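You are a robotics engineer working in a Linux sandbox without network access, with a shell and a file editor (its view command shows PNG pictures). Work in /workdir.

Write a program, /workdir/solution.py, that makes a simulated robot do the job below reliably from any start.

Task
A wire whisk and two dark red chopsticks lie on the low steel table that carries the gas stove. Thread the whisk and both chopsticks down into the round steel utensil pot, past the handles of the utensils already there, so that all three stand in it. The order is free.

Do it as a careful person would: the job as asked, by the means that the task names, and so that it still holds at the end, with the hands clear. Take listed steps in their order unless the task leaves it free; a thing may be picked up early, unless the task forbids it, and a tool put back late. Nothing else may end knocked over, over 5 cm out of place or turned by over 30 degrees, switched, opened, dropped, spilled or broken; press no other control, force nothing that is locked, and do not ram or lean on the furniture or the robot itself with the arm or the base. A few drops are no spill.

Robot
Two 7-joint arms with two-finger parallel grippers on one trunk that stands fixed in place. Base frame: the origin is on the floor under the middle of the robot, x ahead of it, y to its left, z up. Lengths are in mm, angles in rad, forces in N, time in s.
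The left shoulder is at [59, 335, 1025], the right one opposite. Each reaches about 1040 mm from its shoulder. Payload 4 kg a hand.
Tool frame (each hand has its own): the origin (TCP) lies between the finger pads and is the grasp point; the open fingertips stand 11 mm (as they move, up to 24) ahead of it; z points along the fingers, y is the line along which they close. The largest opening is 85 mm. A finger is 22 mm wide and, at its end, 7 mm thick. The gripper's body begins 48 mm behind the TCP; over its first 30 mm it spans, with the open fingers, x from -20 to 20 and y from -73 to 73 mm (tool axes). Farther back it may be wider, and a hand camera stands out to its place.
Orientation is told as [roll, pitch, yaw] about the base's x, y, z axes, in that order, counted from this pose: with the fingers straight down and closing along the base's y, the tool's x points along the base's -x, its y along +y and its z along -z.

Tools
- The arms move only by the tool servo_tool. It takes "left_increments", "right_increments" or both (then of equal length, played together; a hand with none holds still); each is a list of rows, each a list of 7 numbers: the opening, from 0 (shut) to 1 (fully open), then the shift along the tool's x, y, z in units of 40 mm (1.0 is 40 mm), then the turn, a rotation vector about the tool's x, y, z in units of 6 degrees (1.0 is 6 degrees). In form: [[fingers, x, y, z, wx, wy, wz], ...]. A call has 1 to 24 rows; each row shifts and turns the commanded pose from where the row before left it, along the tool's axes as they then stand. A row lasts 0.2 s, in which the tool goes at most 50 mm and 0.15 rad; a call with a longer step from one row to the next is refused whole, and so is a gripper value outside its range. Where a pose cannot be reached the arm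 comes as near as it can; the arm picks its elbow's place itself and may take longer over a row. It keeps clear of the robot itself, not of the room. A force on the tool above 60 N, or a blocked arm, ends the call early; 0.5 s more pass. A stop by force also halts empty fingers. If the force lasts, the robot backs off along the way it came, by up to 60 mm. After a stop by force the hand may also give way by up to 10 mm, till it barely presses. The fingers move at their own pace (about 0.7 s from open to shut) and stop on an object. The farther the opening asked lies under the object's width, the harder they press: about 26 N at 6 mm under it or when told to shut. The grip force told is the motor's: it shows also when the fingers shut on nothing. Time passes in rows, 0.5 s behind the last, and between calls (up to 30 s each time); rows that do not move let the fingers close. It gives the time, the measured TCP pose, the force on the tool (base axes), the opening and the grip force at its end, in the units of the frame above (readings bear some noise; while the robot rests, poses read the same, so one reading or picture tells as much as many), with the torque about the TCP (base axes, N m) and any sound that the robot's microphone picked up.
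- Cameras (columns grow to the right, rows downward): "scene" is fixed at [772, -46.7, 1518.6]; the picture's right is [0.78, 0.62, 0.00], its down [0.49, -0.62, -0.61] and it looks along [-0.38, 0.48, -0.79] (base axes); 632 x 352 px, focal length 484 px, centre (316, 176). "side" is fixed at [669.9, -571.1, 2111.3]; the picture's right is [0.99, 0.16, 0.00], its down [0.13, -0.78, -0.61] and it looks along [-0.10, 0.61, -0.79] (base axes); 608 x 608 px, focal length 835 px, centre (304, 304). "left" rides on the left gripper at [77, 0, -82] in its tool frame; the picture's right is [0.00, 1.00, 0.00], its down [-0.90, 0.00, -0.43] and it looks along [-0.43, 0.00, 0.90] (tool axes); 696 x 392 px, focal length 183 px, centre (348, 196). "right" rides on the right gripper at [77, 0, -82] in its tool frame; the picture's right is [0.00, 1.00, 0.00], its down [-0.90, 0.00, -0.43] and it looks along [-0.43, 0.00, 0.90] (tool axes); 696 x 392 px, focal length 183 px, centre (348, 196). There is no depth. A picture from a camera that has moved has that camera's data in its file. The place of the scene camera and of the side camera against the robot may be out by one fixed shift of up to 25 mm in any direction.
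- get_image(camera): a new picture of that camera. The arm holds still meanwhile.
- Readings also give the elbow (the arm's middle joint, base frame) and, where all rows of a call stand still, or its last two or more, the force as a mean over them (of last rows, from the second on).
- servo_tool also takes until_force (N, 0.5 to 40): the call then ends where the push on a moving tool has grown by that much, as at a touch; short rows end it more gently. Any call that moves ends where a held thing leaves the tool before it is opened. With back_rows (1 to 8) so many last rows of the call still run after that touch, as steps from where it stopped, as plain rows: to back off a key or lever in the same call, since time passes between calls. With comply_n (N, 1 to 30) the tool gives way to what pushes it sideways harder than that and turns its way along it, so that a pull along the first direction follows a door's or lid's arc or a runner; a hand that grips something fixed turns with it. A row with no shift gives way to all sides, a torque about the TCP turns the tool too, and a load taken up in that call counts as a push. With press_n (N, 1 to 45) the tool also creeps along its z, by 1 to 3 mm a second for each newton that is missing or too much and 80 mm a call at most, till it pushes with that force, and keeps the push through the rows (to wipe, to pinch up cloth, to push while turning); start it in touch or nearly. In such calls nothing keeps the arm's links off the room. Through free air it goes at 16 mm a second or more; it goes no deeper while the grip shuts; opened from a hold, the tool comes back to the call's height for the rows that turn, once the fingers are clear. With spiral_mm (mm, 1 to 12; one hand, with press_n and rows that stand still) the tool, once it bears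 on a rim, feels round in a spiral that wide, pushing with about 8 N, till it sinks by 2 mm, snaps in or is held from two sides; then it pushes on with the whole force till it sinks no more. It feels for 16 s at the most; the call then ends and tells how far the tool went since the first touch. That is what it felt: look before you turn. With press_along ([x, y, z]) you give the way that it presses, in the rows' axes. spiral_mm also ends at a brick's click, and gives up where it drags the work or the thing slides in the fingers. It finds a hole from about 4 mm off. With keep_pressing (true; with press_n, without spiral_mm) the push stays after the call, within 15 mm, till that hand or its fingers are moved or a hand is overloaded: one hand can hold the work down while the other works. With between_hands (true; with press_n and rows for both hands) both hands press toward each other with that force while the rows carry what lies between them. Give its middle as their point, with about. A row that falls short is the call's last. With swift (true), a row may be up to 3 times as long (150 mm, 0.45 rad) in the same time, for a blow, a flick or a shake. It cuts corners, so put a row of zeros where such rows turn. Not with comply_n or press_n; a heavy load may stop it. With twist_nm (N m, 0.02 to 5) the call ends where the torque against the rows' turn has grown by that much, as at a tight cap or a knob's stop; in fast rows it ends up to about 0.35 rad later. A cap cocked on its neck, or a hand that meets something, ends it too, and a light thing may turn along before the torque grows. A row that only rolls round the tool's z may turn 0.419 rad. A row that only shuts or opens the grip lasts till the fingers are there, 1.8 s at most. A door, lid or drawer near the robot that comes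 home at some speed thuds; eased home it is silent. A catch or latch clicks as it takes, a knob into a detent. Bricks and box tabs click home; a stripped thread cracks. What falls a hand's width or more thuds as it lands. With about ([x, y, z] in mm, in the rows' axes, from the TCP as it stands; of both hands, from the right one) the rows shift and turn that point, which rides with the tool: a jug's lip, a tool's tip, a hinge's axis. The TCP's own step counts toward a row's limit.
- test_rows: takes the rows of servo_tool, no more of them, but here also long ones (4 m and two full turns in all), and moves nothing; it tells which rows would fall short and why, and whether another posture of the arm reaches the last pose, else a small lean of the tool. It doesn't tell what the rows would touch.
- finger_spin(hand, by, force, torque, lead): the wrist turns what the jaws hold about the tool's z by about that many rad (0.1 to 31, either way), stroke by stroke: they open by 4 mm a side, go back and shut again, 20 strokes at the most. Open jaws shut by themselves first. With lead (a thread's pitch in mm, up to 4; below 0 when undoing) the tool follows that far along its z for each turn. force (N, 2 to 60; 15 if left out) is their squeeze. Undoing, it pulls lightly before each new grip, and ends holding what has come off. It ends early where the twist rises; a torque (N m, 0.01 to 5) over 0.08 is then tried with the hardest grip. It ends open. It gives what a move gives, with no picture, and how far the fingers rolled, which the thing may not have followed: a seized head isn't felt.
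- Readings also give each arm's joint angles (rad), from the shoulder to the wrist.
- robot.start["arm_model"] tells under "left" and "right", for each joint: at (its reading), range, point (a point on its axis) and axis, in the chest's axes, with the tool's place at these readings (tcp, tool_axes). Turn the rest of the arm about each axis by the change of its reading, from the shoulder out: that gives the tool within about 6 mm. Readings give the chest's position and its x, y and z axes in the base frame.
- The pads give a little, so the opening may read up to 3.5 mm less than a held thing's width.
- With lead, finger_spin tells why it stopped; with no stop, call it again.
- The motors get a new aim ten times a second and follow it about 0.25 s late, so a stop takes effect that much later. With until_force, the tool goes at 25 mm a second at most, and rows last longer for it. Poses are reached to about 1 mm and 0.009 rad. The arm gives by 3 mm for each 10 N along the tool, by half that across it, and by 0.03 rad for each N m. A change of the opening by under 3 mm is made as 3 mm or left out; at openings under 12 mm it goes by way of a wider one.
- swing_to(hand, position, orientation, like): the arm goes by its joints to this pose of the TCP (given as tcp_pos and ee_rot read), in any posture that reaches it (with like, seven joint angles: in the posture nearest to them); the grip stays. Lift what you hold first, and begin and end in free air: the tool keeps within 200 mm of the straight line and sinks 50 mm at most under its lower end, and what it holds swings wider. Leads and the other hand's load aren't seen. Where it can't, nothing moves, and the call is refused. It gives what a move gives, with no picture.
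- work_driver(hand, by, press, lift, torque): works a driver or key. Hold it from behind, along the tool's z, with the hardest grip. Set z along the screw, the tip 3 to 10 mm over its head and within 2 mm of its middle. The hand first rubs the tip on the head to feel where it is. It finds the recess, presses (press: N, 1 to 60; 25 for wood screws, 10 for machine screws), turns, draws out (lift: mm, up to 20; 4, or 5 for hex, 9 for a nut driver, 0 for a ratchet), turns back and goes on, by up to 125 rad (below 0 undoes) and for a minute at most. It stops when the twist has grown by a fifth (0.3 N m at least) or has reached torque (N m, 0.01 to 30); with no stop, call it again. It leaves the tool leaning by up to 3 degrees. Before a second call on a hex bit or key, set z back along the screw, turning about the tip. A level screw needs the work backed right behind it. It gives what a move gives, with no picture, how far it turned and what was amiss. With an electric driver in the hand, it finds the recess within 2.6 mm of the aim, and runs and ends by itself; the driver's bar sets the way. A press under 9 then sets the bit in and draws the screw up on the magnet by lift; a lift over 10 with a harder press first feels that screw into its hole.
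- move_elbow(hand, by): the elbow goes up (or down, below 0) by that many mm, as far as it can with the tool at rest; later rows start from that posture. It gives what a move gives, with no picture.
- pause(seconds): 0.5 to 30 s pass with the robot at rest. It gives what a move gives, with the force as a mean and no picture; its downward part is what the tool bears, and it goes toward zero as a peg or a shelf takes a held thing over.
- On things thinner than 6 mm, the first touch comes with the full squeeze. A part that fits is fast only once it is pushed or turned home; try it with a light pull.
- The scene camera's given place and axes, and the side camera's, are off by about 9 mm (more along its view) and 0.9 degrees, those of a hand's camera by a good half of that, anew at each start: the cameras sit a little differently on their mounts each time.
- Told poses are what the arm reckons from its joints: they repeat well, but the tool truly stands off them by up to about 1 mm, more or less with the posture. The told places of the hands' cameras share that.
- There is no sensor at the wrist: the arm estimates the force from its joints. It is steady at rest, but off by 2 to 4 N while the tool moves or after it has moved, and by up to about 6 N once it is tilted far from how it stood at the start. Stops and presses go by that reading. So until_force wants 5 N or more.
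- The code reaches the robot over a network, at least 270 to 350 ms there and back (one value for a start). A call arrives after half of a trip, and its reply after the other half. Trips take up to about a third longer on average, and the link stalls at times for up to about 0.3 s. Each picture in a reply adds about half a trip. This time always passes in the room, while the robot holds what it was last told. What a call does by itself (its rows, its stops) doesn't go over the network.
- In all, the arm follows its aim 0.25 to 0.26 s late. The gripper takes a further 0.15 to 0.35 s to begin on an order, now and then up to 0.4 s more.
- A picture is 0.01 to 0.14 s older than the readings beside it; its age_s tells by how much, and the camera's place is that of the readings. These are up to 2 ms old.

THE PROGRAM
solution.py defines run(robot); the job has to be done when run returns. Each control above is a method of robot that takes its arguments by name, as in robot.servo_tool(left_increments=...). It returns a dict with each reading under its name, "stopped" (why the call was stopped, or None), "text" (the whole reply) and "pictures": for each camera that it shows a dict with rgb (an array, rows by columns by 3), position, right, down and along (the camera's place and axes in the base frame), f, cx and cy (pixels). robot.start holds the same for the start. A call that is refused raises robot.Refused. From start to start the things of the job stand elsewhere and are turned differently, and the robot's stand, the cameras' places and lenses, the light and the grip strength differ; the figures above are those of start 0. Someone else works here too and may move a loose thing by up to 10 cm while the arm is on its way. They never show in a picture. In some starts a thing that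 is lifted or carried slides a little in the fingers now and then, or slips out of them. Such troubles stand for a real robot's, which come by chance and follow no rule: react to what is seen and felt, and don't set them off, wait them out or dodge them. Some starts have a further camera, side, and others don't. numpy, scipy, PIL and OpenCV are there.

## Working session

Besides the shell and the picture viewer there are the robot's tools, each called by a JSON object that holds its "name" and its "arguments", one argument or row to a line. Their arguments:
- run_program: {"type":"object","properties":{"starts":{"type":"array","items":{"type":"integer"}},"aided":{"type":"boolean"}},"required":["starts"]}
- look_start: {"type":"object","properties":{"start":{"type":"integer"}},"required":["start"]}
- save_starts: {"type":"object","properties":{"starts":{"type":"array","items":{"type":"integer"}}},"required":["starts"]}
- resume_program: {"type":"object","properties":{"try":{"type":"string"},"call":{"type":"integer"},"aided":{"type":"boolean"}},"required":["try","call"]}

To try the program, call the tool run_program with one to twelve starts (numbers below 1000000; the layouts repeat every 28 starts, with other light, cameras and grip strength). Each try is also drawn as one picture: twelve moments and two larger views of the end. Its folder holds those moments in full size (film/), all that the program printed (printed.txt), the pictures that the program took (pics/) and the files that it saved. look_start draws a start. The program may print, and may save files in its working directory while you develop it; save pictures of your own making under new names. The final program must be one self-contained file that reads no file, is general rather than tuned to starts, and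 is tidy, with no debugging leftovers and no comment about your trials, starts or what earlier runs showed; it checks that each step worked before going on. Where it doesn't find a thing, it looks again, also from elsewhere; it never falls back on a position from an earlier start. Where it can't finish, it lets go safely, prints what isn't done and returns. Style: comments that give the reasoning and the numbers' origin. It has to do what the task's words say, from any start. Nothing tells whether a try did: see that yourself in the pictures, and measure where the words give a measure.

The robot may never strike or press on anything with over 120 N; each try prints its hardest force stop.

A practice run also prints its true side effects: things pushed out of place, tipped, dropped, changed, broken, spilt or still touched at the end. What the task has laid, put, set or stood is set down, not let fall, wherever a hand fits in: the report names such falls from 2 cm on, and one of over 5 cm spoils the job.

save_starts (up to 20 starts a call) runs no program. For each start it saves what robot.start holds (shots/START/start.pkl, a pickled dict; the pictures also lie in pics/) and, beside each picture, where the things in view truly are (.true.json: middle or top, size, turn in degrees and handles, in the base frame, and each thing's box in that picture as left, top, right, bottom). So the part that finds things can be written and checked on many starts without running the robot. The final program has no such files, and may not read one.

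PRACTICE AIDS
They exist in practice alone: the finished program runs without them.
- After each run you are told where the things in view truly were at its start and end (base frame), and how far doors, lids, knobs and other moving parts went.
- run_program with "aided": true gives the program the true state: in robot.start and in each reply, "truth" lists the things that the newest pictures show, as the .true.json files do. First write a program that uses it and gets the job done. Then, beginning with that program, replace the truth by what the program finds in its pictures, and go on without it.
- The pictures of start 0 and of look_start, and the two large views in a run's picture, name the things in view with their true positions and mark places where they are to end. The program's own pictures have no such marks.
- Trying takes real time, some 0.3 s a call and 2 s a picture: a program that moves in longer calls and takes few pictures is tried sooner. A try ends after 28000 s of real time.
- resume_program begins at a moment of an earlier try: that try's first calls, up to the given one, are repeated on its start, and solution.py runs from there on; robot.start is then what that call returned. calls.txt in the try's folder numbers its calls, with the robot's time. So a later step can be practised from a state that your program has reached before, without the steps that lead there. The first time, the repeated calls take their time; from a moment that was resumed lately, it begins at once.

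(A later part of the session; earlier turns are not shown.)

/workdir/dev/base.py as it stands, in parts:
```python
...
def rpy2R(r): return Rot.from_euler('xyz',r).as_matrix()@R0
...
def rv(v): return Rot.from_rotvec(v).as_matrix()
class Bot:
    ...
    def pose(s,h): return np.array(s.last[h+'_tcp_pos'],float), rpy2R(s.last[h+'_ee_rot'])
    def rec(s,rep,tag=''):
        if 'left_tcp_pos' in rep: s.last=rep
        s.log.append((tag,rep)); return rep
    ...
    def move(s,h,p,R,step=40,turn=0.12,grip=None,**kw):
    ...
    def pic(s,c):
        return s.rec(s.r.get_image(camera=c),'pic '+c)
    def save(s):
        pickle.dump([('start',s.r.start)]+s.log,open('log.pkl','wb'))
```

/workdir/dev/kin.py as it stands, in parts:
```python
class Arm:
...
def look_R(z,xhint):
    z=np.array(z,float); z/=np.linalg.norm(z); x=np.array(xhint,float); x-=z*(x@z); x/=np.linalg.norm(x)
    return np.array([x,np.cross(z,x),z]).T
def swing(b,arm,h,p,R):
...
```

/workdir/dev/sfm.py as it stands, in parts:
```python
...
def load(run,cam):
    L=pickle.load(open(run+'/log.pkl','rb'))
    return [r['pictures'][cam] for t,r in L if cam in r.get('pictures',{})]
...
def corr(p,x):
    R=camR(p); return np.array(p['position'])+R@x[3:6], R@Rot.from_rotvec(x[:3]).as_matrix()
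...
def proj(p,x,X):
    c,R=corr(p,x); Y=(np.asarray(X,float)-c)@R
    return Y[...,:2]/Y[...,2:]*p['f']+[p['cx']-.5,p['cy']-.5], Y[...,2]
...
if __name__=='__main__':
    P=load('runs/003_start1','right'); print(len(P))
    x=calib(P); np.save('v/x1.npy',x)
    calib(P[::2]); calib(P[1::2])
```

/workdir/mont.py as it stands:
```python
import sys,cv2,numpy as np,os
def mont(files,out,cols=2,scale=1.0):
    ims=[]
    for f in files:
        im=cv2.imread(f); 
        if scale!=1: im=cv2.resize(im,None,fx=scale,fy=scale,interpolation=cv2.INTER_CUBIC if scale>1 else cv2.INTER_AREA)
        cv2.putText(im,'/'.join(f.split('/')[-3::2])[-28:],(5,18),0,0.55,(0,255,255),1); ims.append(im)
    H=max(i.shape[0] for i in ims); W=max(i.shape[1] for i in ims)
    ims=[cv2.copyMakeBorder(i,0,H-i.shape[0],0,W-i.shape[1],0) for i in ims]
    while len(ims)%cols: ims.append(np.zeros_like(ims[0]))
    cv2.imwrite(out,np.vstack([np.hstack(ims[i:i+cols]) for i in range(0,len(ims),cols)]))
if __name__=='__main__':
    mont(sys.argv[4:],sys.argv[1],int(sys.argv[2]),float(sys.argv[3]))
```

View /workdir/v/a.png

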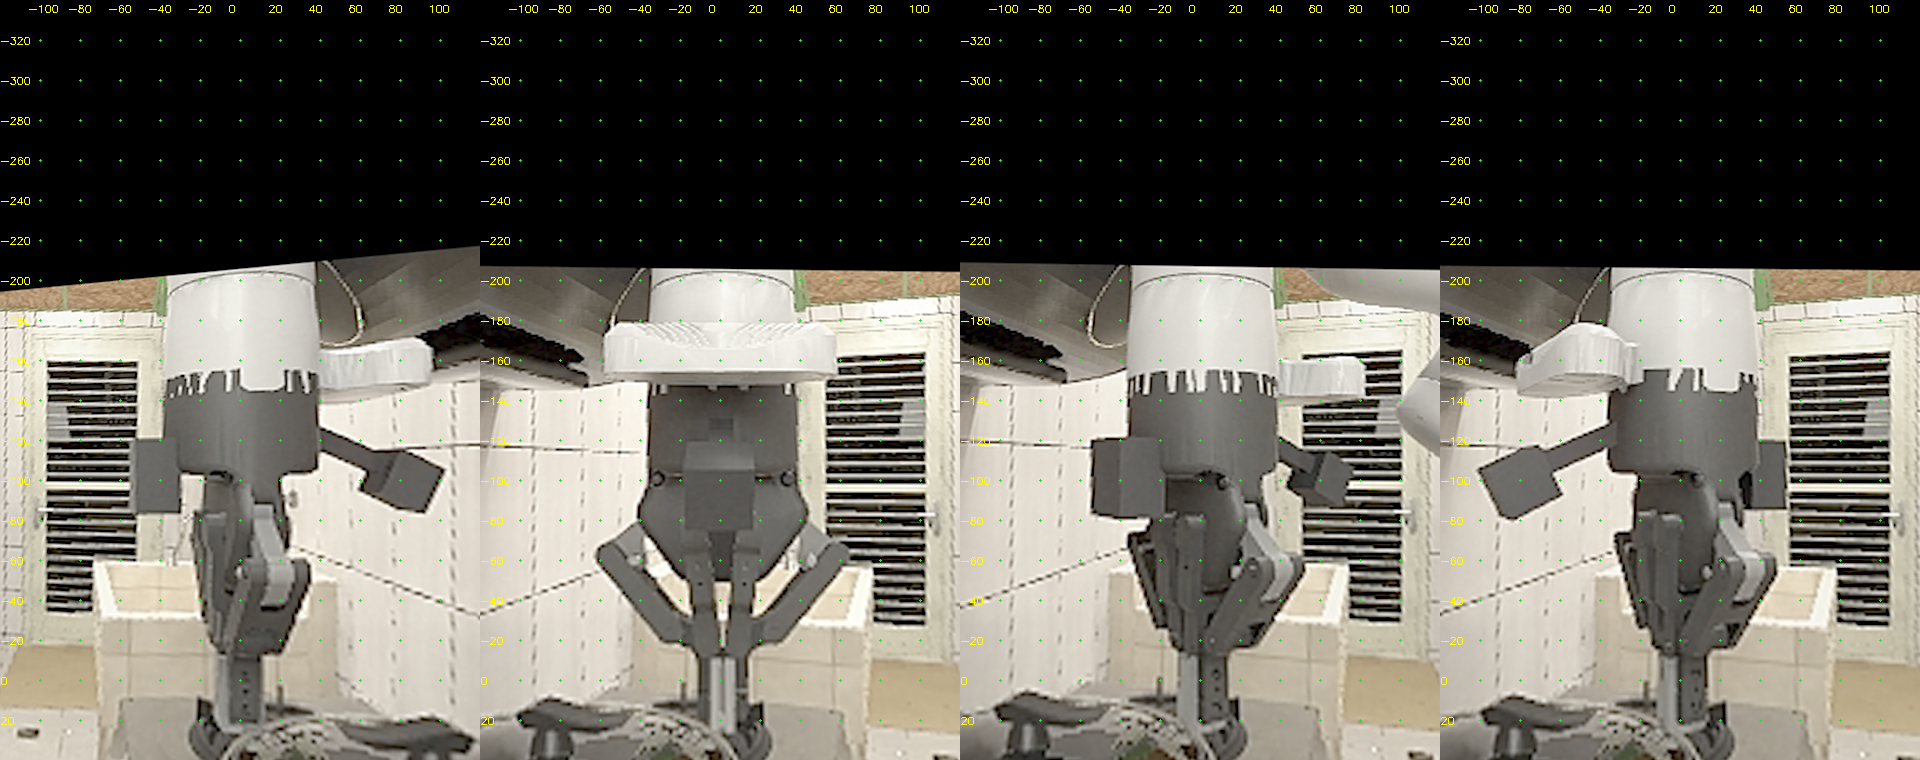

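```bash
cd /workdir; cat > t4.py <<'E'
import sys; sys.path.insert(0,'dev')
from sfm import *
x=np.load('v/x1.npy')
P=load('runs/003_start1','right'); Q=load('runs/004_start1','right')
ims=[]
def strip(p,o,e,n,half):
    e=e/np.linalg.norm(e); c=corr(p,x)[0]; s=np.cross(e,c-o); s/=np.linalg.norm(s)
    a,b=np.meshgrid(np.arange(-20,n+20,.25),np.arange(-half,half,.25))
    uv=proj(p,x,o+a[...,None]*e+b[...,None]*s)[0].astype(np.float32)
    im=cv2.remap(p['rgb'][:,:,::-1],uv[...,0],uv[...,1],cv2.INTER_CUBIC); im=(255*(im/255.)**.7).astype(np.uint8)
    for aa in range(0,n+1,20):
        cv2.putText(im,str(aa),((aa+20)*4-12,12),0,.4,(0,255,255),1)
        for bb in range(-30,31,10): cv2.circle(im,((aa+20)*4,(bb+half)*4),1,(0,255,0),-1)
    return cv2.copyMakeBorder(im,0,0,0,1320-im.shape[1],0)
o=np.array([646+144.5*np.cos(np.radians(4)),-15+144.5*np.sin(np.radians(4)),689.]); t=np.array([646-144.5*np.cos(np.radians(4)),-15-144.5*np.sin(np.radians(4)),711])
for p in (P[3],P[6],Q[3]): ims.append(strip(p,o,t-o,290,40))
for p in (P[3],Q[3]): ims.append(strip(p,np.array([596,-199,683.]),np.array([1,0,0.]),220,14))
cv2.imwrite('v/a.png',np.vstack(ims))
E
python3 t4.py
cat > dev/e3.py <<'E'
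def tr(b,name):
    for t in b.last['truth']:
        if name in t['name']: print('    T',t['name'],t['centre'],t['yaw'],t['tilt'],t['foot_top_z'],t.get('handles'))
def fingers(b,h,g):
    b.rec(b.r.servo_tool(**{h+'_increments':[[g,0,0,0,0,0,0]]*3})); b.grip[h]=g
    print('grip',g,b.last[h+'_width'],b.last[h+'_gripper_force'],b.last[h+'_tcp_pos'],b.last[h+'_force'],b.last['t'])
def run(robot):
    b=Bot(robot); A={h:Arm(robot.start,h) for h in ('left','right')}
    d=np.radians; h='right'
    b.move('left',[400,350,1100],rpy2R([0,0,0]))
    b.move('right',[450,-300,1050],rpy2R([0,0,0]))
    a=d(20); R=look_R([np.sin(a),0,-np.cos(a)],[1,0,0])
    swing(b,A[h],h,[500,-200,950],R)
    # chopstick
    fingers(b,h,0.25)
    tip=np.array([540,-120,680.]); corner=R@[11,0,23.6]
    p=tip-corner
    swing(b,A[h],h,p+[0,0,60],R); b.pic('scene')
    b.move(h,p+[0,0,6],R)
    rep=b.move(h,p+[0,0,-6],R,step=1.5,until_force=5); print(rep['text'])
    q=b.pose(h)[0]; b.move(h,q+[0,0,1],R)
    fingers(b,h,0); tr(b,'chop'); b.pic(h)
    b.move(h,q+[0,0,60],R,step=15); tr(b,'chop'); b.pic(h); print(b.last['right_width'])
    b.rec(robot.pause(seconds=10)); tr(b,'chop')
    b.move(h,q+[0,0,3],R,step=15); fingers(b,h,0.25); b.move(h,q+[0,0,120],R); fingers(b,h,1)
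    # whisk
    R=rv([0,0,d(4)])@R
    p=np.array([560,-21,707.])
    b.move(h,p+[0,0,100],R); b.pic('scene'); b.move(h,p,R,step=15); fingers(b,h,0); tr(b,'whisk'); b.pic(h)
    for z in (20,60,150):
        b.move(h,p+[0,0,z],R,step=10); tr(b,'whisk')
    b.pic(h); b.pic('side')
    b.rec(robot.pause(seconds=10)); tr(b,'whisk')
    b.save()
E
cat dev/base.py dev/kin.py dev/e3.py > solution.py
```

```text
(no output)
```

View /workdir/v/a.png

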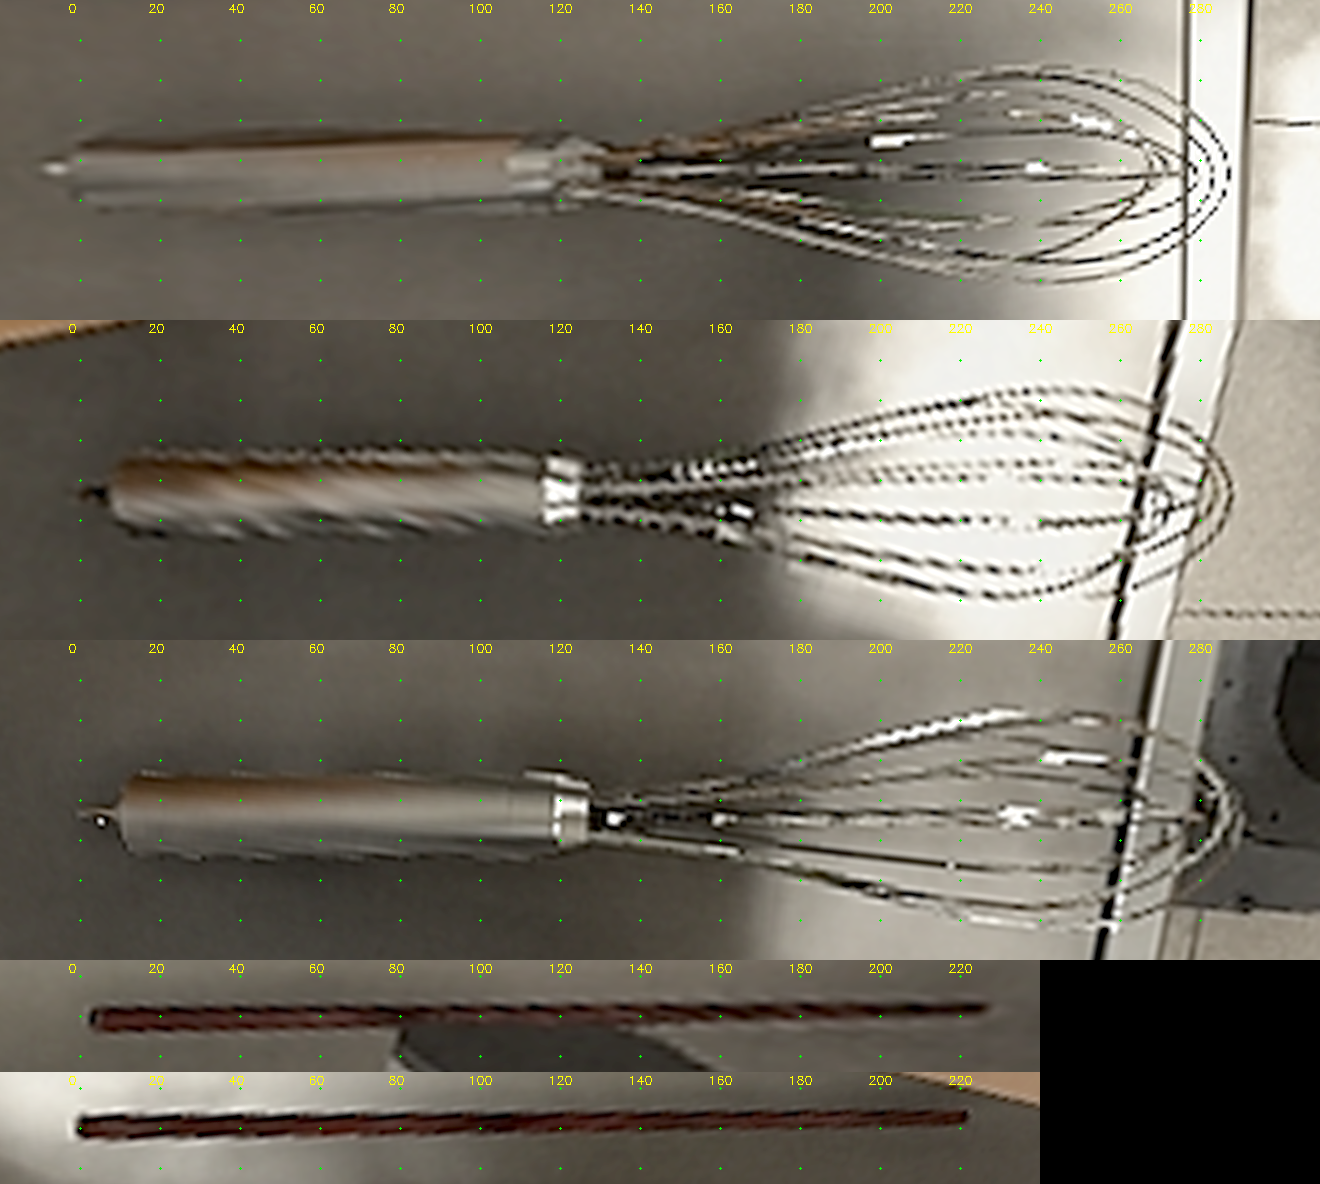

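{"name": "run_program", "arguments": {
  "starts": [1],
  "aided": true
}}

```text
start 1: the program ran to its end; ended at 70 s after 29 calls; force stops 0; side effects: whisk is still touched; picture: runs/006_start1/film.png
truly, at the start (base frame, mm): whisk middle [646.0, -15.0, 707.0], turned -177.0 degrees; red lacquer chopstick middle [706.0, -199.0, 683.0], turned 0.0 degrees; red lacquer chopstick middle [630.0, -120.0, 683.0], turned 0.0 degrees; black wok middle [712.0, 236.0, 912.0], turned -132.0 degrees; near burner knob middle [532.0, 295.0, 789.0], turned to 0.0 degrees (shut 0.0, open 160.0); glass wok lid middle [765.0, 295.0, 984.0], turned 0.0 degrees; slotted wooden block middle [845.0, -115.0, 750.0], turned 0.0 degrees; steel worktop first drawer middle [750.0, -575.0, 648.0], slid to 0.0 (shut 0.0, open 464.0); steel skimmer middle [916.0, -30.0, 811.0], turned 64.0 degrees; steel ladle middle [932.0, -32.0, 820.0], turned 60.0 degrees
truly, at the end (base frame, mm): whisk middle [621.0, -19.0, 795.0], turned -177.0 degrees; red lacquer chopstick middle [706.0, -199.0, 683.0], turned 0.0 degrees; red lacquer chopstick middle [630.0, -120.0, 683.0], turned 0.0 degrees; slotted wooden block middle [845.0, -115.0, 750.0], turned 0.0 degrees; near burner knob middle [532.0, 295.0, 789.0], turned to 0.0 degrees (shut 0.0, open 160.0); black wok middle [712.0, 236.0, 912.0], turned -132.0 degrees; steel skimmer middle [916.0, -30.0, 811.0], turned 64.0 degrees; steel ladle middle [932.0, -32.0, 820.0], turned 60.0 degrees; glass wok lid middle [765.0, 295.0, 984.0], turned 0.0 degrees; steel utensil pot middle [935.0, 15.0, 755.0], turned 0.0 degrees; steel wok turner middle [952.0, -27.0, 826.0], turned 59.0 degrees; far burner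 knob middle [532.0, 630.0, 789.0], turned to 0.0 degrees (shut 0.0, open 160.0)
truly, parts that move: near burner knob turns from 0 (shut) to 160 (open) degrees: 0 at the start, 0 to 0 on the way, 0 at the end; steel worktop first drawer slides from 0 (shut) to 464 (open) mm: 0 at the start, 0 to 0 on the way, 0 at the end; far burner knob turns from 0 (shut) to 160 (open) degrees: 0 at the start, 0 to 0 on the way, 0 at the end
ose now lies on the row's line, as far along as the tool got
move right [ 524. -120.  708.] err [-0.2 -0.8 -0.6] 0.01 q [0.702, 0.874, 0.244, 1.972, 0.208, 0.021, -0.778] F [2.7, -0.8, -1.2] w 20.9 t 20.5 []
grip 0 6.1 19.7 [523.0, -121.3, 708.5] [1.7, -2.5, -0.3] 22.3
    T red lacquer chopstick [706.0, -199.0, 683.0] 0.0 0 [680.0, 686.0] None
    T red lacquer chopstick [630.0, -122.0, 684.0] 0.0 1 [681.0, 687.0] None
move right [ 524. -120.  766.] err [-1.1  1.  -0.8] 0.008 q [0.674, 0.728, 0.208, 1.972, 0.213, 0.159, -0.745] F [-0.4, -1.8, -1.6] w 6.1 t 24.4 []
    T red lacquer chopstick [706.0, -199.0, 683.0] 0.0 0 [680.0, 686.0] None
    T red lacquer chopstick [629.0, -119.0, 742.0] 0.0 1 [738.0, 745.0] None
6.1
    T red lacquer chopstick [706.0, -199.0, 683.0] 0.0 0 [680.0, 686.0] None
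    T red lacquer chopstick [630.0, -120.0, 742.0] 0.0 1 [738.0, 745.0] None
move right [ 524. -120.  710.] err [-0.2  0.3  0.4] 0.006 q [0.696, 0.866, 0.239, 1.981, 0.197, 0.007, -0.759] F [-0.7, -2.0, 0.1] w 6.1 t 37.4 []
grip 0.25 20.9 0.0 [523.2, -119.6, 709.9] [-0.5, -2.0, 0.5] 39.2
move right [ 524. -120.  826.] err [0.4 0.7 0.5] 0.005 q [0.674, 0.593, 0.201, 1.939, 0.199, 0.321, -0.705] F [-0.6, -1.3, -2.1] w 20.9 t 40.8 []
grip 1 85.3 0.0 [524.2, -118.9, 826.2] [-0.6, -1.1, -2.0] 43.0
move right [560. -21. 807.] err [ 0.  -1.1  0.4] 0.004 q [0.754, 0.75, 0.168, 1.665, 0.175, 0.447, -0.723] F [-1.6, -2.2, -0.7] w 85.3 t 45.2 []
move right [560. -21. 707.] err [0.4 1.7 0.7] 0.004 q [0.777, 0.949, 0.199, 1.684, 0.161, 0.229, -0.766] F [-0.5, -1.7, -0.9] w 85.3 t 48.7 []
grip 0 55.4 20.4 [560.3, -19.3, 707.5] [-0.5, -1.5, -0.7] 51.4
    T whisk [646.0, -16.0, 707.0] -177.0 0 [680.0, 733.0] [[726.0, -9.0, 694.0]]
move right [560. -21. 727.] err [-0.1 -0.4 -0.6] 0.003 q [0.77, 0.908, 0.194, 1.691, 0.162, 0.262, -0.754] F [-0.8, -0.9, -2.4] w 55.4 t 53.3 []
    T whisk [646.0, -18.0, 718.0] -177.0 5 [678.0, 757.0] [[724.0, -11.0, 698.0]]
move right [560. -21. 767.] err [0.3 0.5 0.1] 0.005 q [0.75, 0.827, 0.161, 1.676, 0.204, 0.365, -0.77] F [-0.6, -1.6, -2.0] w 55.4 t 55.1 []
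    T whisk [643.0, -17.0, 742.0] -177.0 16 [676.0, 807.0] [[716.0, -11.0, 707.0]]
move right [560. -21. 857.] err [-0.5 -0.4  0.4] 0.004 q [0.733, 0.663, 0.134, 1.634, 0.192, 0.559, -0.719] F [-0.1, -2.7, -2.6] w 55.4 t 57.8 []
    T whisk [621.0, -19.0, 795.0] -177.0 44 [675.0, 914.0] [[669.0, -14.0, 730.0]]
    T whisk [621.0, -19.0, 795.0] -177.0 44 [675.0, 914.0] [[669.0, -14.0, 730.0]]
```

```bash
cd /workdir; sed -n 6,32p runs/006_start1/printed.txt | cut -c1-220 | grep -v left; tail -3 runs/006_start1/calls.txt; cat > dev/e4.py <<'E'
def tr(b,name):
    for t in b.last['truth']:
        if name in t['name']:
            c=np.array(t['centre']); hd=np.array(t['handles'][0]); 
            print('    T',t['name'],t['centre'],t['yaw'],t['tilt'],t['foot_top_z'],t.get('handles'),'h-tcp',(hd-b.last['right_tcp_pos']).round(1),'c-tcp',(c-b.last['right_tcp_pos']).round(1),b.last['right_width'])
def run(robot):
    b=Bot(robot); h='right'; d=np.radians; b.grip[h]=0
    p,R=b.pose(h)
    b.move(h,[640,-15,900],R,step=10); b.pic('scene'); tr(b,'whisk')
    b.move(h,[690,-12,935],R,step=10); tr(b,'whisk')
    b.move(h,[690,-12,975],R,step=10); tr(b,'whisk')
    for i in range(3): b.rec(robot.pause(seconds=1)); tr(b,'whisk')
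    for a in (10,20,30,40,50,40,30,20):
        b.move(h,[690,-12,975],R@rv([0,d(-a),0]) if (R@rv([0,d(-a),0]))[2,2]>R[2,2] else R@rv([0,d(a),0]),turn=0.05); tr(b,'whisk')
    b.pic('scene'); b.pic('side'); b.pic(h)
    R=b.pose(h)[1]
    b.move(h,[790,-12,1000],R,step=30); tr(b,'whisk')
    for i in range(3): b.rec(robot.pause(seconds=0.5)); tr(b,'whisk')
    b.move(h,[690,-12,1000],R,step=30); tr(b,'whisk')
    for i in range(3): b.rec(robot.pause(seconds=0.5)); tr(b,'whisk')
    b.rec(robot.pause(seconds=20)); tr(b,'whisk')
    b.save()
E
cat dev/base.py dev/kin.py dev/e4.py > solution.py
```

```text
move right [ 522. -120.  704.] err [2.  0.6 2.1] 0.009 q [0.702, 0.876, 0.246, 1.983, 0.211, -0.007, -0.777] F [0.2, -0.7, 6.3] w 21.2 t 18.0 []
STOP stopped in row 3 (right hand): the force on the tool changed by as much as was asked; the commanded pose now lies on the row's line, as far along as the tool got
move right [ 522. -120.  692.] err [ 2.   0.4 14.1] 0.011 q [0.702, 0.876, 0.248, 1.986, 0.209, -0.012, -0.777] F [0.1, 0.0, 1.4] w 21.2 t 19.4 []
t: 19.4
right_tcp_pos: [523.6, -119.6, 706.5]
right_ee_rot: [-0.002, 0.358, -3.137]
right_force: [0.1, 0.0, 1.4]
right_ft_torque: [0.15, -0.35, 0.09]
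right_width: 21.2
right_gripper_force: 0.1
right_joint angles: [0.702, 0.876, 0.248, 1.986, 0.209, -0.012, -0.777]
right_elbow: [311.0, -124.8, 1292.9]
right joints allow a turn about the tool's z of: [5.411, -6.283]
chest position: [-0.0, 0.0, 1024.8]
chest axes: [[1.0, 0.0, 0.0], [0.0, 1.0, 0.0], [0.0, 0.0, 1.0]]
stopped in row 3 (right hand): the force on the tool changed by as much as was asked; the commanded pose now lies on the row's line, as far along as the tool got
move right [ 524. -120.  708.] err [-0.2 -0.8 -0.6] 0.01 q [0.702, 0.874, 0.244, 1.972, 0.208, 0.021, -0.778] F [2.7, -0.8, -1.2] w 20.9 t 20.5 []
grip 0 6.1 19.7 [523.0, -121.3, 708.5] [1.7, -2.5, -0.3] 22.3
    T red lacquer chopstick [706.0, -199.0, 683.0] 0.0 0 [680.0, 686.0] None
27 58.1 s get_image
28 58.6 s get_image
29 69.6 s pause
```

{"name": "resume_program", "arguments": {
  "try": "runs/006_start1",
  "call": 29,
  "aided": true
}}

```text
start 1: the program ran to its end; ended at 140 s after 28 calls; force stops 0; side effects: whisk is still touched; picture: runs/007_start1/film.png
truly, at the start (base frame, mm): whisk middle [646.0, -15.0, 707.0], turned -177.0 degrees; red lacquer chopstick middle [706.0, -199.0, 683.0], turned 0.0 degrees; red lacquer chopstick middle [630.0, -120.0, 683.0], turned 0.0 degrees; black wok middle [712.0, 236.0, 912.0], turned -132.0 degrees; near burner knob middle [532.0, 295.0, 789.0], turned to 0.0 degrees (shut 0.0, open 160.0); glass wok lid middle [765.0, 295.0, 984.0], turned 0.0 degrees; slotted wooden block middle [845.0, -115.0, 750.0], turned 0.0 degrees; steel worktop first drawer middle [750.0, -575.0, 648.0], slid to 0.0 (shut 0.0, open 464.0); steel skimmer middle [916.0, -30.0, 811.0], turned 64.0 degrees; steel ladle middle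 [932.0, -32.0, 820.0], turned 60.0 degrees
truly, at the end (base frame, mm): whisk middle [768.0, -9.0, 960.0], turned -177.0 degrees; red lacquer chopstick middle [706.0, -199.0, 683.0], turned 0.0 degrees; red lacquer chopstick middle [630.0, -120.0, 683.0], turned 0.0 degrees; steel skimmer middle [916.0, -30.0, 811.0], turned 64.0 degrees; steel ladle middle [932.0, -32.0, 820.0], turned 60.0 degrees; black wok middle [712.0, 236.0, 912.0], turned -132.0 degrees; steel wok turner middle [952.0, -27.0, 826.0], turned 59.0 degrees; glass wok lid middle [765.0, 295.0, 984.0], turned 0.0 degrees; slotted wooden block middle [845.0, -115.0, 750.0], turned 0.0 degrees; near burner knob middle [532.0, 295.0, 789.0], turned to 0.0 degrees (shut 0.0, open 160.0); steel utensil pot middle [935.0, 15.0, 755.0], turned 0.0 degrees; far burner knob middle [532.0, 630.0, 789.0], turned to 0.0 degrees (shut 0.0, open 160.0)
truly, parts that move: near burner knob turns from 0 (shut) to 160 (open) degrees: 0 at the start, 0 to 0 on the way, 0 at the end; steel worktop first drawer slides from 0 (shut) to 464 (open) mm: 0 at the start, 0 to 0 on the way, 0 at the end; far burner knob turns from 0 (shut) to 160 (open) degrees: 0 at the start, 0 to 0 on the way, 0 at the end
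892.0] -175.0 64 [750.0, 1033.0] [[742.0, -9.0, 814.0]] h-tcp [  60.7    6.8 -157.5] c-tcp [ 36.7   2.8 -79.5] 55.4
move right [690 -12 975] err [0.1 0.4 0.3] 0.005 q [1.262, 0.824, 0.946, 1.756, 0.068, -0.077, -0.829] F [-1.7, -5.0, -2.7] w 55.4 t 103.0 []
    T whisk [777.0, -8.0, 965.0] -177.0 5 [926.0, 1005.0] [[855.0, -2.0, 946.0]] h-tcp [164.9   9.6 -29.3] c-tcp [ 86.9   3.6 -10.3] 55.4
move right [690 -12 975] err [0.2 0.1 0.3] 0.008 q [1.089, 0.705, 0.716, 1.628, 0.131, 0.166, -0.74] F [-1.6, -4.0, -1.2] w 55.4 t 104.8 []
    T whisk [774.0, -8.0, 951.0] -177.0 14 [889.0, 1013.0] [[848.0, -2.0, 919.0]] h-tcp [157.8   9.9 -56.3] c-tcp [ 83.8   3.9 -24.3] 55.4
move right [690 -12 975] err [ 0.   0.1 -0.3] 0.006 q [0.888, 0.668, 0.478, 1.438, 0.086, 0.473, -0.592] F [-1.9, -2.7, -1.8] w 55.4 t 106.6 []
    T whisk [768.0, -8.0, 935.0] -177.0 25 [850.0, 1021.0] [[835.0, -2.0, 890.0]] h-tcp [145.    9.9 -84.7] c-tcp [ 78.    3.9 -39.7] 55.4
move right [ 790  -12 1000] err [-0.3 -0.2 -0.4] 0.002 q [0.672, 0.829, 0.361, 1.002, 0.019, 0.7, -0.452] F [-2.1, -3.7, -1.3] w 55.4 t 109.8 []
    T whisk [868.0, -9.0, 960.0] -177.0 25 [875.0, 1046.0] [[935.0, -3.0, 915.0]] h-tcp [145.3   9.2 -84.6] c-tcp [ 78.3   3.2 -39.6] 55.4
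    T whisk [868.0, -9.0, 961.0] -177.0 25 [875.0, 1046.0] [[935.0, -3.0, 916.0]] h-tcp [145.3   9.3 -84.1] c-tcp [ 78.3   3.3 -39.1] 55.4
    T whisk [868.0, -9.0, 961.0] -177.0 25 [875.0, 1046.0] [[935.0, -3.0, 915.0]] h-tcp [145.3   9.3 -85.1] c-tcp [ 78.3   3.3 -39.1] 55.4
    T whisk [868.0, -9.0, 961.0] -177.0 25 [875.0, 1046.0] [[935.0, -3.0, 915.0]] h-tcp [145.3   9.3 -85.1] c-tcp [ 78.3   3.3 -39.1] 55.4
move right [ 690  -12 1000] err [ 0.2 -1.   0.4] 0.002 q [0.874, 0.637, 0.461, 1.398, 0.098, 0.538, -0.581] F [0.0, -2.8, -1.5] w 55.4 t 115.4 []
    T whisk [768.0, -9.0, 961.0] -177.0 25 [875.0, 1046.0] [[835.0, -3.0, 915.0]] h-tcp [144.8  10.  -85.4] c-tcp [ 77.8   4.  -39.4] 55.4
    T whisk [768.0, -9.0, 960.0] -177.0 25 [875.0, 1046.0] [[835.0, -3.0, 915.0]] h-tcp [144.9   9.8 -85. ] c-tcp [ 77.9   3.8 -40. ] 55.4
    T whisk [768.0, -9.0, 960.0] -177.0 25 [875.0, 1046.0] [[835.0, -3.0, 915.0]] h-tcp [144.9   9.8 -85. ] c-tcp [ 77.9   3.8 -40. ] 55.4
    T whisk [768.0, -9.0, 960.0] -177.0 25 [875.0, 1046.0] [[835.0, -3.0, 915.0]] h-tcp [144.9   9.8 -85. ] c-tcp [ 77.9   3.8 -40. ] 55.4
    T whisk [768.0, -9.0, 960.0] -177.0 25 [874.0, 1046.0] [[835.0, -3.0, 915.0]] h-tcp [144.9   9.8 -85. ] c-tcp [ 77.9   3.8 -40. ] 55.4
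```

```bash
cd /workdir; cut -c1-200 runs/007_start1/printed.txt | head -22; P=runs/007_start1/pics; ls $P/*.png; python3 mont.py v/a.png 2 1 $(ls $P/*.png | tail -4)
```

```text
move right [640 -15 900] err [-0.6 -0.4 -0.4] 0.001 q [0.614, 0.742, 0.08, 1.306, 0.148, 0.791, -0.583] F [-1.3, -1.7, -1.5] w 55.4 t 72.4 []
    T whisk [700.0, -13.0, 836.0] -177.0 45 [716.0, 957.0] [[747.0, -8.0, 771.0]] h-tcp [ 107.6    7.4 -128.6] c-tcp [ 60.6   2.4 -63.6] 55.4
move right [690 -12 935] err [ 0.1 -0.7  0.3] 0.001 q [0.557, 0.815, 0.061, 1.037, 0.124, 0.977, -0.508] F [-0.9, -1.6, -2.0] w 55.4 t 75.3 []
    T whisk [750.0, -10.0, 872.0] -177.0 45 [751.0, 992.0] [[798.0, -5.0, 807.0]] h-tcp [ 107.9    7.7 -128.3] c-tcp [ 59.9   2.7 -63.3] 55.4
move right [690 -12 975] err [0.  0.7 0.5] 0.001 q [0.557, 0.791, 0.059, 0.953, 0.12, 1.084, -0.492] F [-0.8, -1.8, -1.9] w 55.4 t 77.1 []
    T whisk [750.0, -9.0, 912.0] -177.0 45 [791.0, 1033.0] [[798.0, -4.0, 847.0]] h-tcp [ 108.     7.3 -128.5] c-tcp [ 60.    2.3 -63.5] 55.4
    T whisk [750.0, -9.0, 912.0] -177.0 45 [791.0, 1032.0] [[798.0, -4.0, 846.0]] h-tcp [ 108.1    7.4 -129.2] c-tcp [ 60.1   2.4 -63.2] 55.4
    T whisk [750.0, -9.0, 912.0] -177.0 45 [791.0, 1032.0] [[798.0, -4.0, 846.0]] h-tcp [ 108.1    7.4 -129.2] c-tcp [ 60.1   2.4 -63.2] 55.4
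    T whisk [750.0, -9.0, 912.0] -177.0 45 [791.0, 1032.0] [[798.0, -4.0, 846.0]] h-tcp [ 108.1    7.4 -129.2] c-tcp [ 60.1   2.4 -63.2] 55.4
move right [690 -12 975] err [-0.6  0.4 -0.3] 0.007 q [0.644, 0.689, 0.14, 1.232, 0.216, 0.759, -0.613] F [-0.8, -2.4, -0.9] w 55.4 t 84.3 []
    T whisk [760.0, -8.0, 923.0] -176.0 34 [819.0, 1027.0] [[819.0, -3.0, 867.0]] h-tcp [ 129.6    8.6 -107.7] c-tcp [ 70.6   3.6 -51.7] 55.4
move right [690 -12 975] err [ 0.4 -0.6  0.9] 0.003 q [0.78, 0.646, 0.291, 1.436, 0.337, 0.485, -0.782] F [-0.9, -3.2, -1.7] w 55.4 t 86.1 []
    T whisk [769.0, -9.0, 937.0] -176.0 25 [852.0, 1022.0] [[836.0, -3.0, 892.0]] h-tcp [145.6   9.6 -83.9] c-tcp [ 78.6   3.6 -38.9] 55.4
move right [690 -12 975] err [ 0.2  0.1 -1.1] 0.006 q [1.018, 0.679, 0.599, 1.616, 0.445, 0.195, -1.016] F [-0.6, -3.2, -1.5] w 55.4 t 87.7 []
    T whisk [774.0, -8.0, 949.0] -176.0 15 [886.0, 1012.0] [[848.0, -1.0, 916.0]] h-tcp [157.8  10.9 -57.9] c-tcp [ 83.8   3.9 -24.9] 55.4
move right [690 -12 975] err [0.5 0.4 0.6] 0.007 q [1.285, 0.846, 0.991, 1.758, 0.382, -0.087, -1.162] F [-1.2, -4.8, -1.4] w 55.4 t 89.3 []
    T whisk [778.0, -8.0, 966.0] -177.0 5 [928.0, 1005.0] [[856.0, -2.0, 947.0]] h-tcp [165.5   9.6 -28.6] c-tcp [87.5  3.6 -9.6] 55.4
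move right [690 -12 975] err [-8.7 -3.8 -3.5] 0.54 q [0.464, 1.201, 0.208, 0.024, -0.216, 1.894, -0.394] F [-1.1, -0.3, -0.5] w 55.4 t 97.9 []
    T whisk [718.0, -13.0, 892.0] -175.0 64 [750.0, 1033.0] [[742.0, -9.0, 814.0]] h-tcp [  60.7    6.8 -157.5] c-tcp [ 36.7   2.8 -79.5] 55.4
move right [690 -12 975] err [0.1 0.4 0.3] 0.005 q [1.262, 0.824, 0.946, 1.756, 0.068, -0.077, -0.829] F [-1.7, -5.0, -2.7] w 55.4 t 103.0 []
    T whisk [777.0, -8.0, 965.0] -177.0 5 [926.0, 1005.0] [[855.0, -2.0, 946.0]] h-tcp [164.9   9.6 -29.3] c-tcp [ 86.9   3.6 -10.3] 55.4
move right [690 -12 975] err [0.2 0.1 0.3] 0.008 q [1.089, 0.705, 0.716, 1.628, 0.131, 0.166, -0.74] F [-1.6, -4.0, -1.2] w 55.4 t 104.8 []
runs/007_start1/pics/040_scene.png
runs/007_start1/pics/060_scene.png
runs/007_start1/pics/061_side.png
runs/007_start1/pics/062_right.png
```

View /workdir/v/a.png

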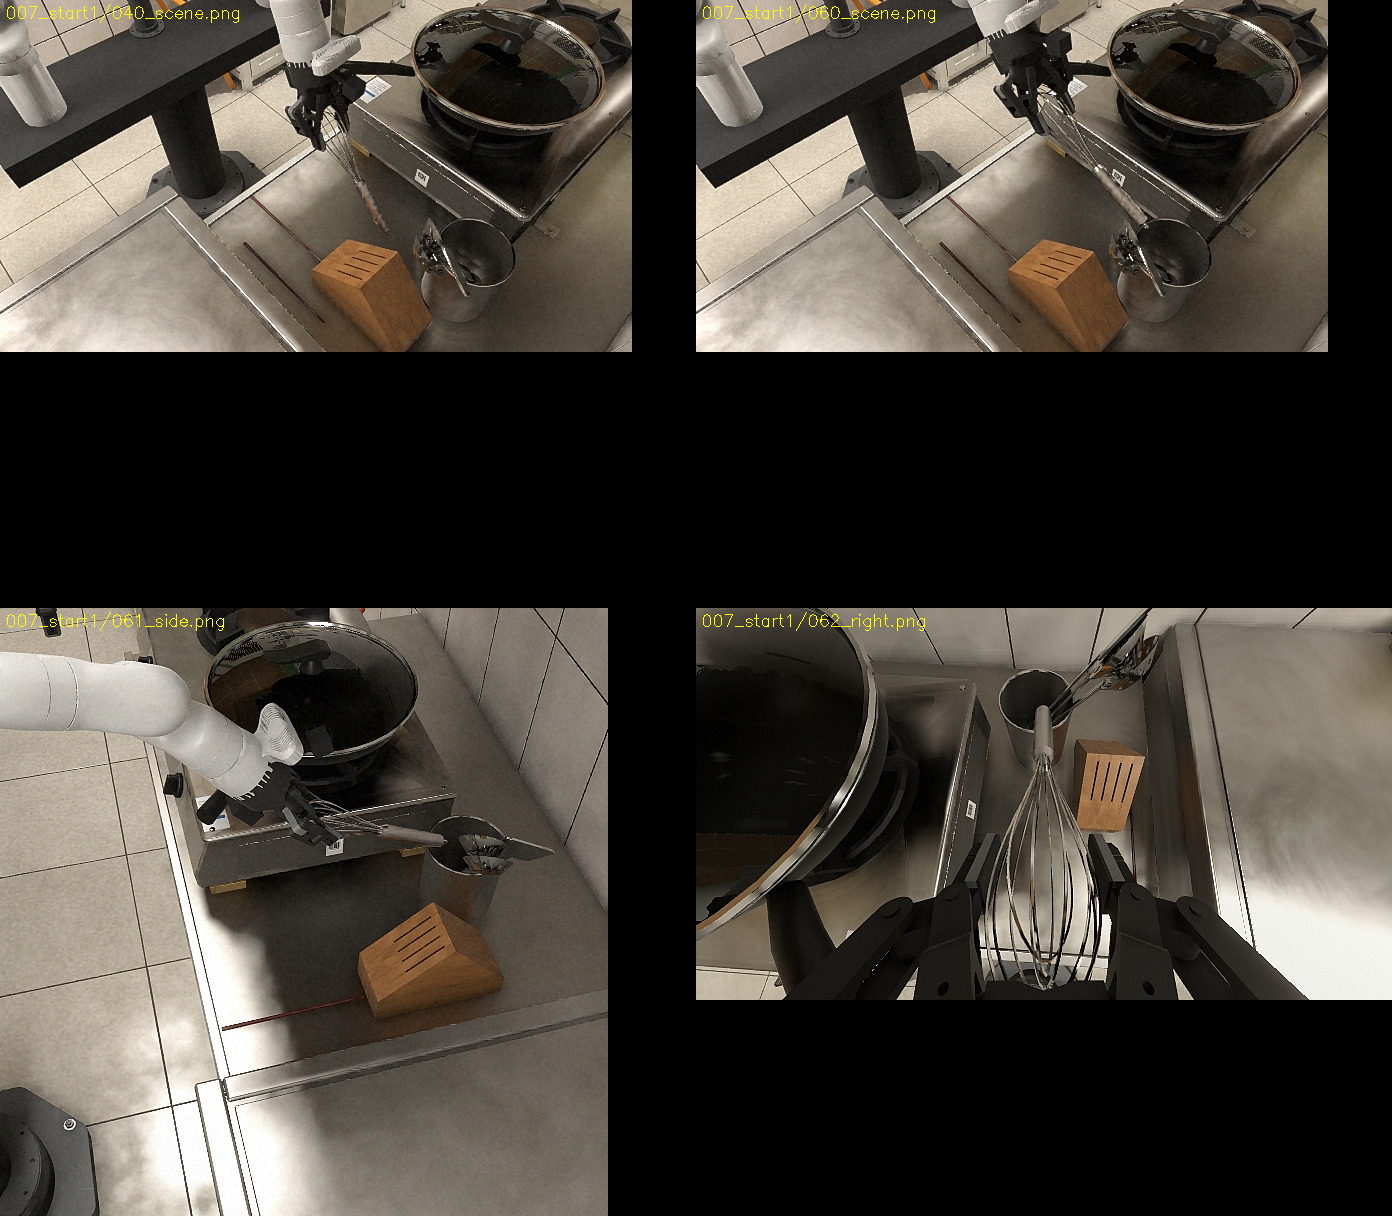

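```bash
cd /workdir; cat > dev/e5.py <<'E'
def tr(b,name='whisk'):
    for t in b.last['truth']:
        if name in t['name']:
            c=np.array(t['centre']); hd=np.array(t['handles'][0]); p,R=b.pose('right')
            print('    T',t['centre'],t['yaw'],t['tilt'],'h',(R.T@(hd-p)).round(1),'c',(R.T@(c-p)).round(1),b.last['right_width'],b.last['right_gripper_force'],b.last['stopped'])
def fingers(b,h,g):
    b.rec(b.r.servo_tool(**{h+'_increments':[[g,0,0,0,0,0,0]]*3})); b.grip[h]=g
def mv(b,*a,**k):
    import io,contextlib
    with contextlib.redirect_stdout(io.StringIO()): b.move('right',*a,**k)
    tr(b)
def run(robot):
    b=Bot(robot); A={h:Arm(robot.start,h) for h in ('left','right')}
    d=np.radians; h='right'
    b.move('left',[400,350,1100],rpy2R([0,0,0]))
    b.move('right',[450,-300,1050],rpy2R([0,0,0]))
    R=look_R([0,0,-1],[1,0,0])
    swing(b,A[h],h,[500,-200,950],R); b.pic('scene')
    W=[t for t in b.last['truth'] if t['name']=='whisk'][0]
    e=np.array([np.cos(d(W['yaw'])),np.sin(d(W['yaw'])),0]); c=np.array(W['centre']); print(W)
    if W['yaw']==0:
        a=d(35); R=look_R([np.sin(a),0,-np.cos(a)],[1,0,0]); p=c+e*92+[0,0,0]-R[:,2]*5
        swing(b,A[h],h,p+[-40,0,100],R); mv(b,p,R,step=15); fingers(b,h,0); tr(b)
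        f=p-e*230; f[2]=690
        for th in (20,40,60,75):
            mv(b,f+230*(e*np.cos(d(th))+[0,0,np.sin(d(th))])+[0,0,10],R,step=15)
        q=b.pose(h)[0]+[60,0,60]; mv(b,q,R,step=15)
        for a in (45,55,65,75,65,55,45,35):
            a=d(a); R=look_R([np.sin(a),0,-np.cos(a)],[1,0,0]); mv(b,q,R,turn=0.05)
        b.pic(h); b.pic('scene')
    else:
        for s in (185,205,165):
            R=look_R([0,0,-1],-e); p=c+e*(s-144.5)+[0,0,-2]
            mv(b,p+[0,0,100],R); mv(b,p,R,step=15); print('s',s); fingers(b,h,0); tr(b)
            for z in (20,60): mv(b,p+[0,0,z],R,step=10)
            b.pic(h)
            mv(b,p+[0,0,1],R,step=10); fingers(b,h,1); tr(b); mv(b,p+[0,0,100],R)
            W=[t for t in b.last['truth'] if t['name']=='whisk'][0]
            e=np.array([np.cos(d(W['yaw'])),np.sin(d(W['yaw'])),0]); c=np.array(W['centre'])
    b.save()
E
cat dev/base.py dev/kin.py dev/e5.py > solution.py
```

```text
(no output)
```

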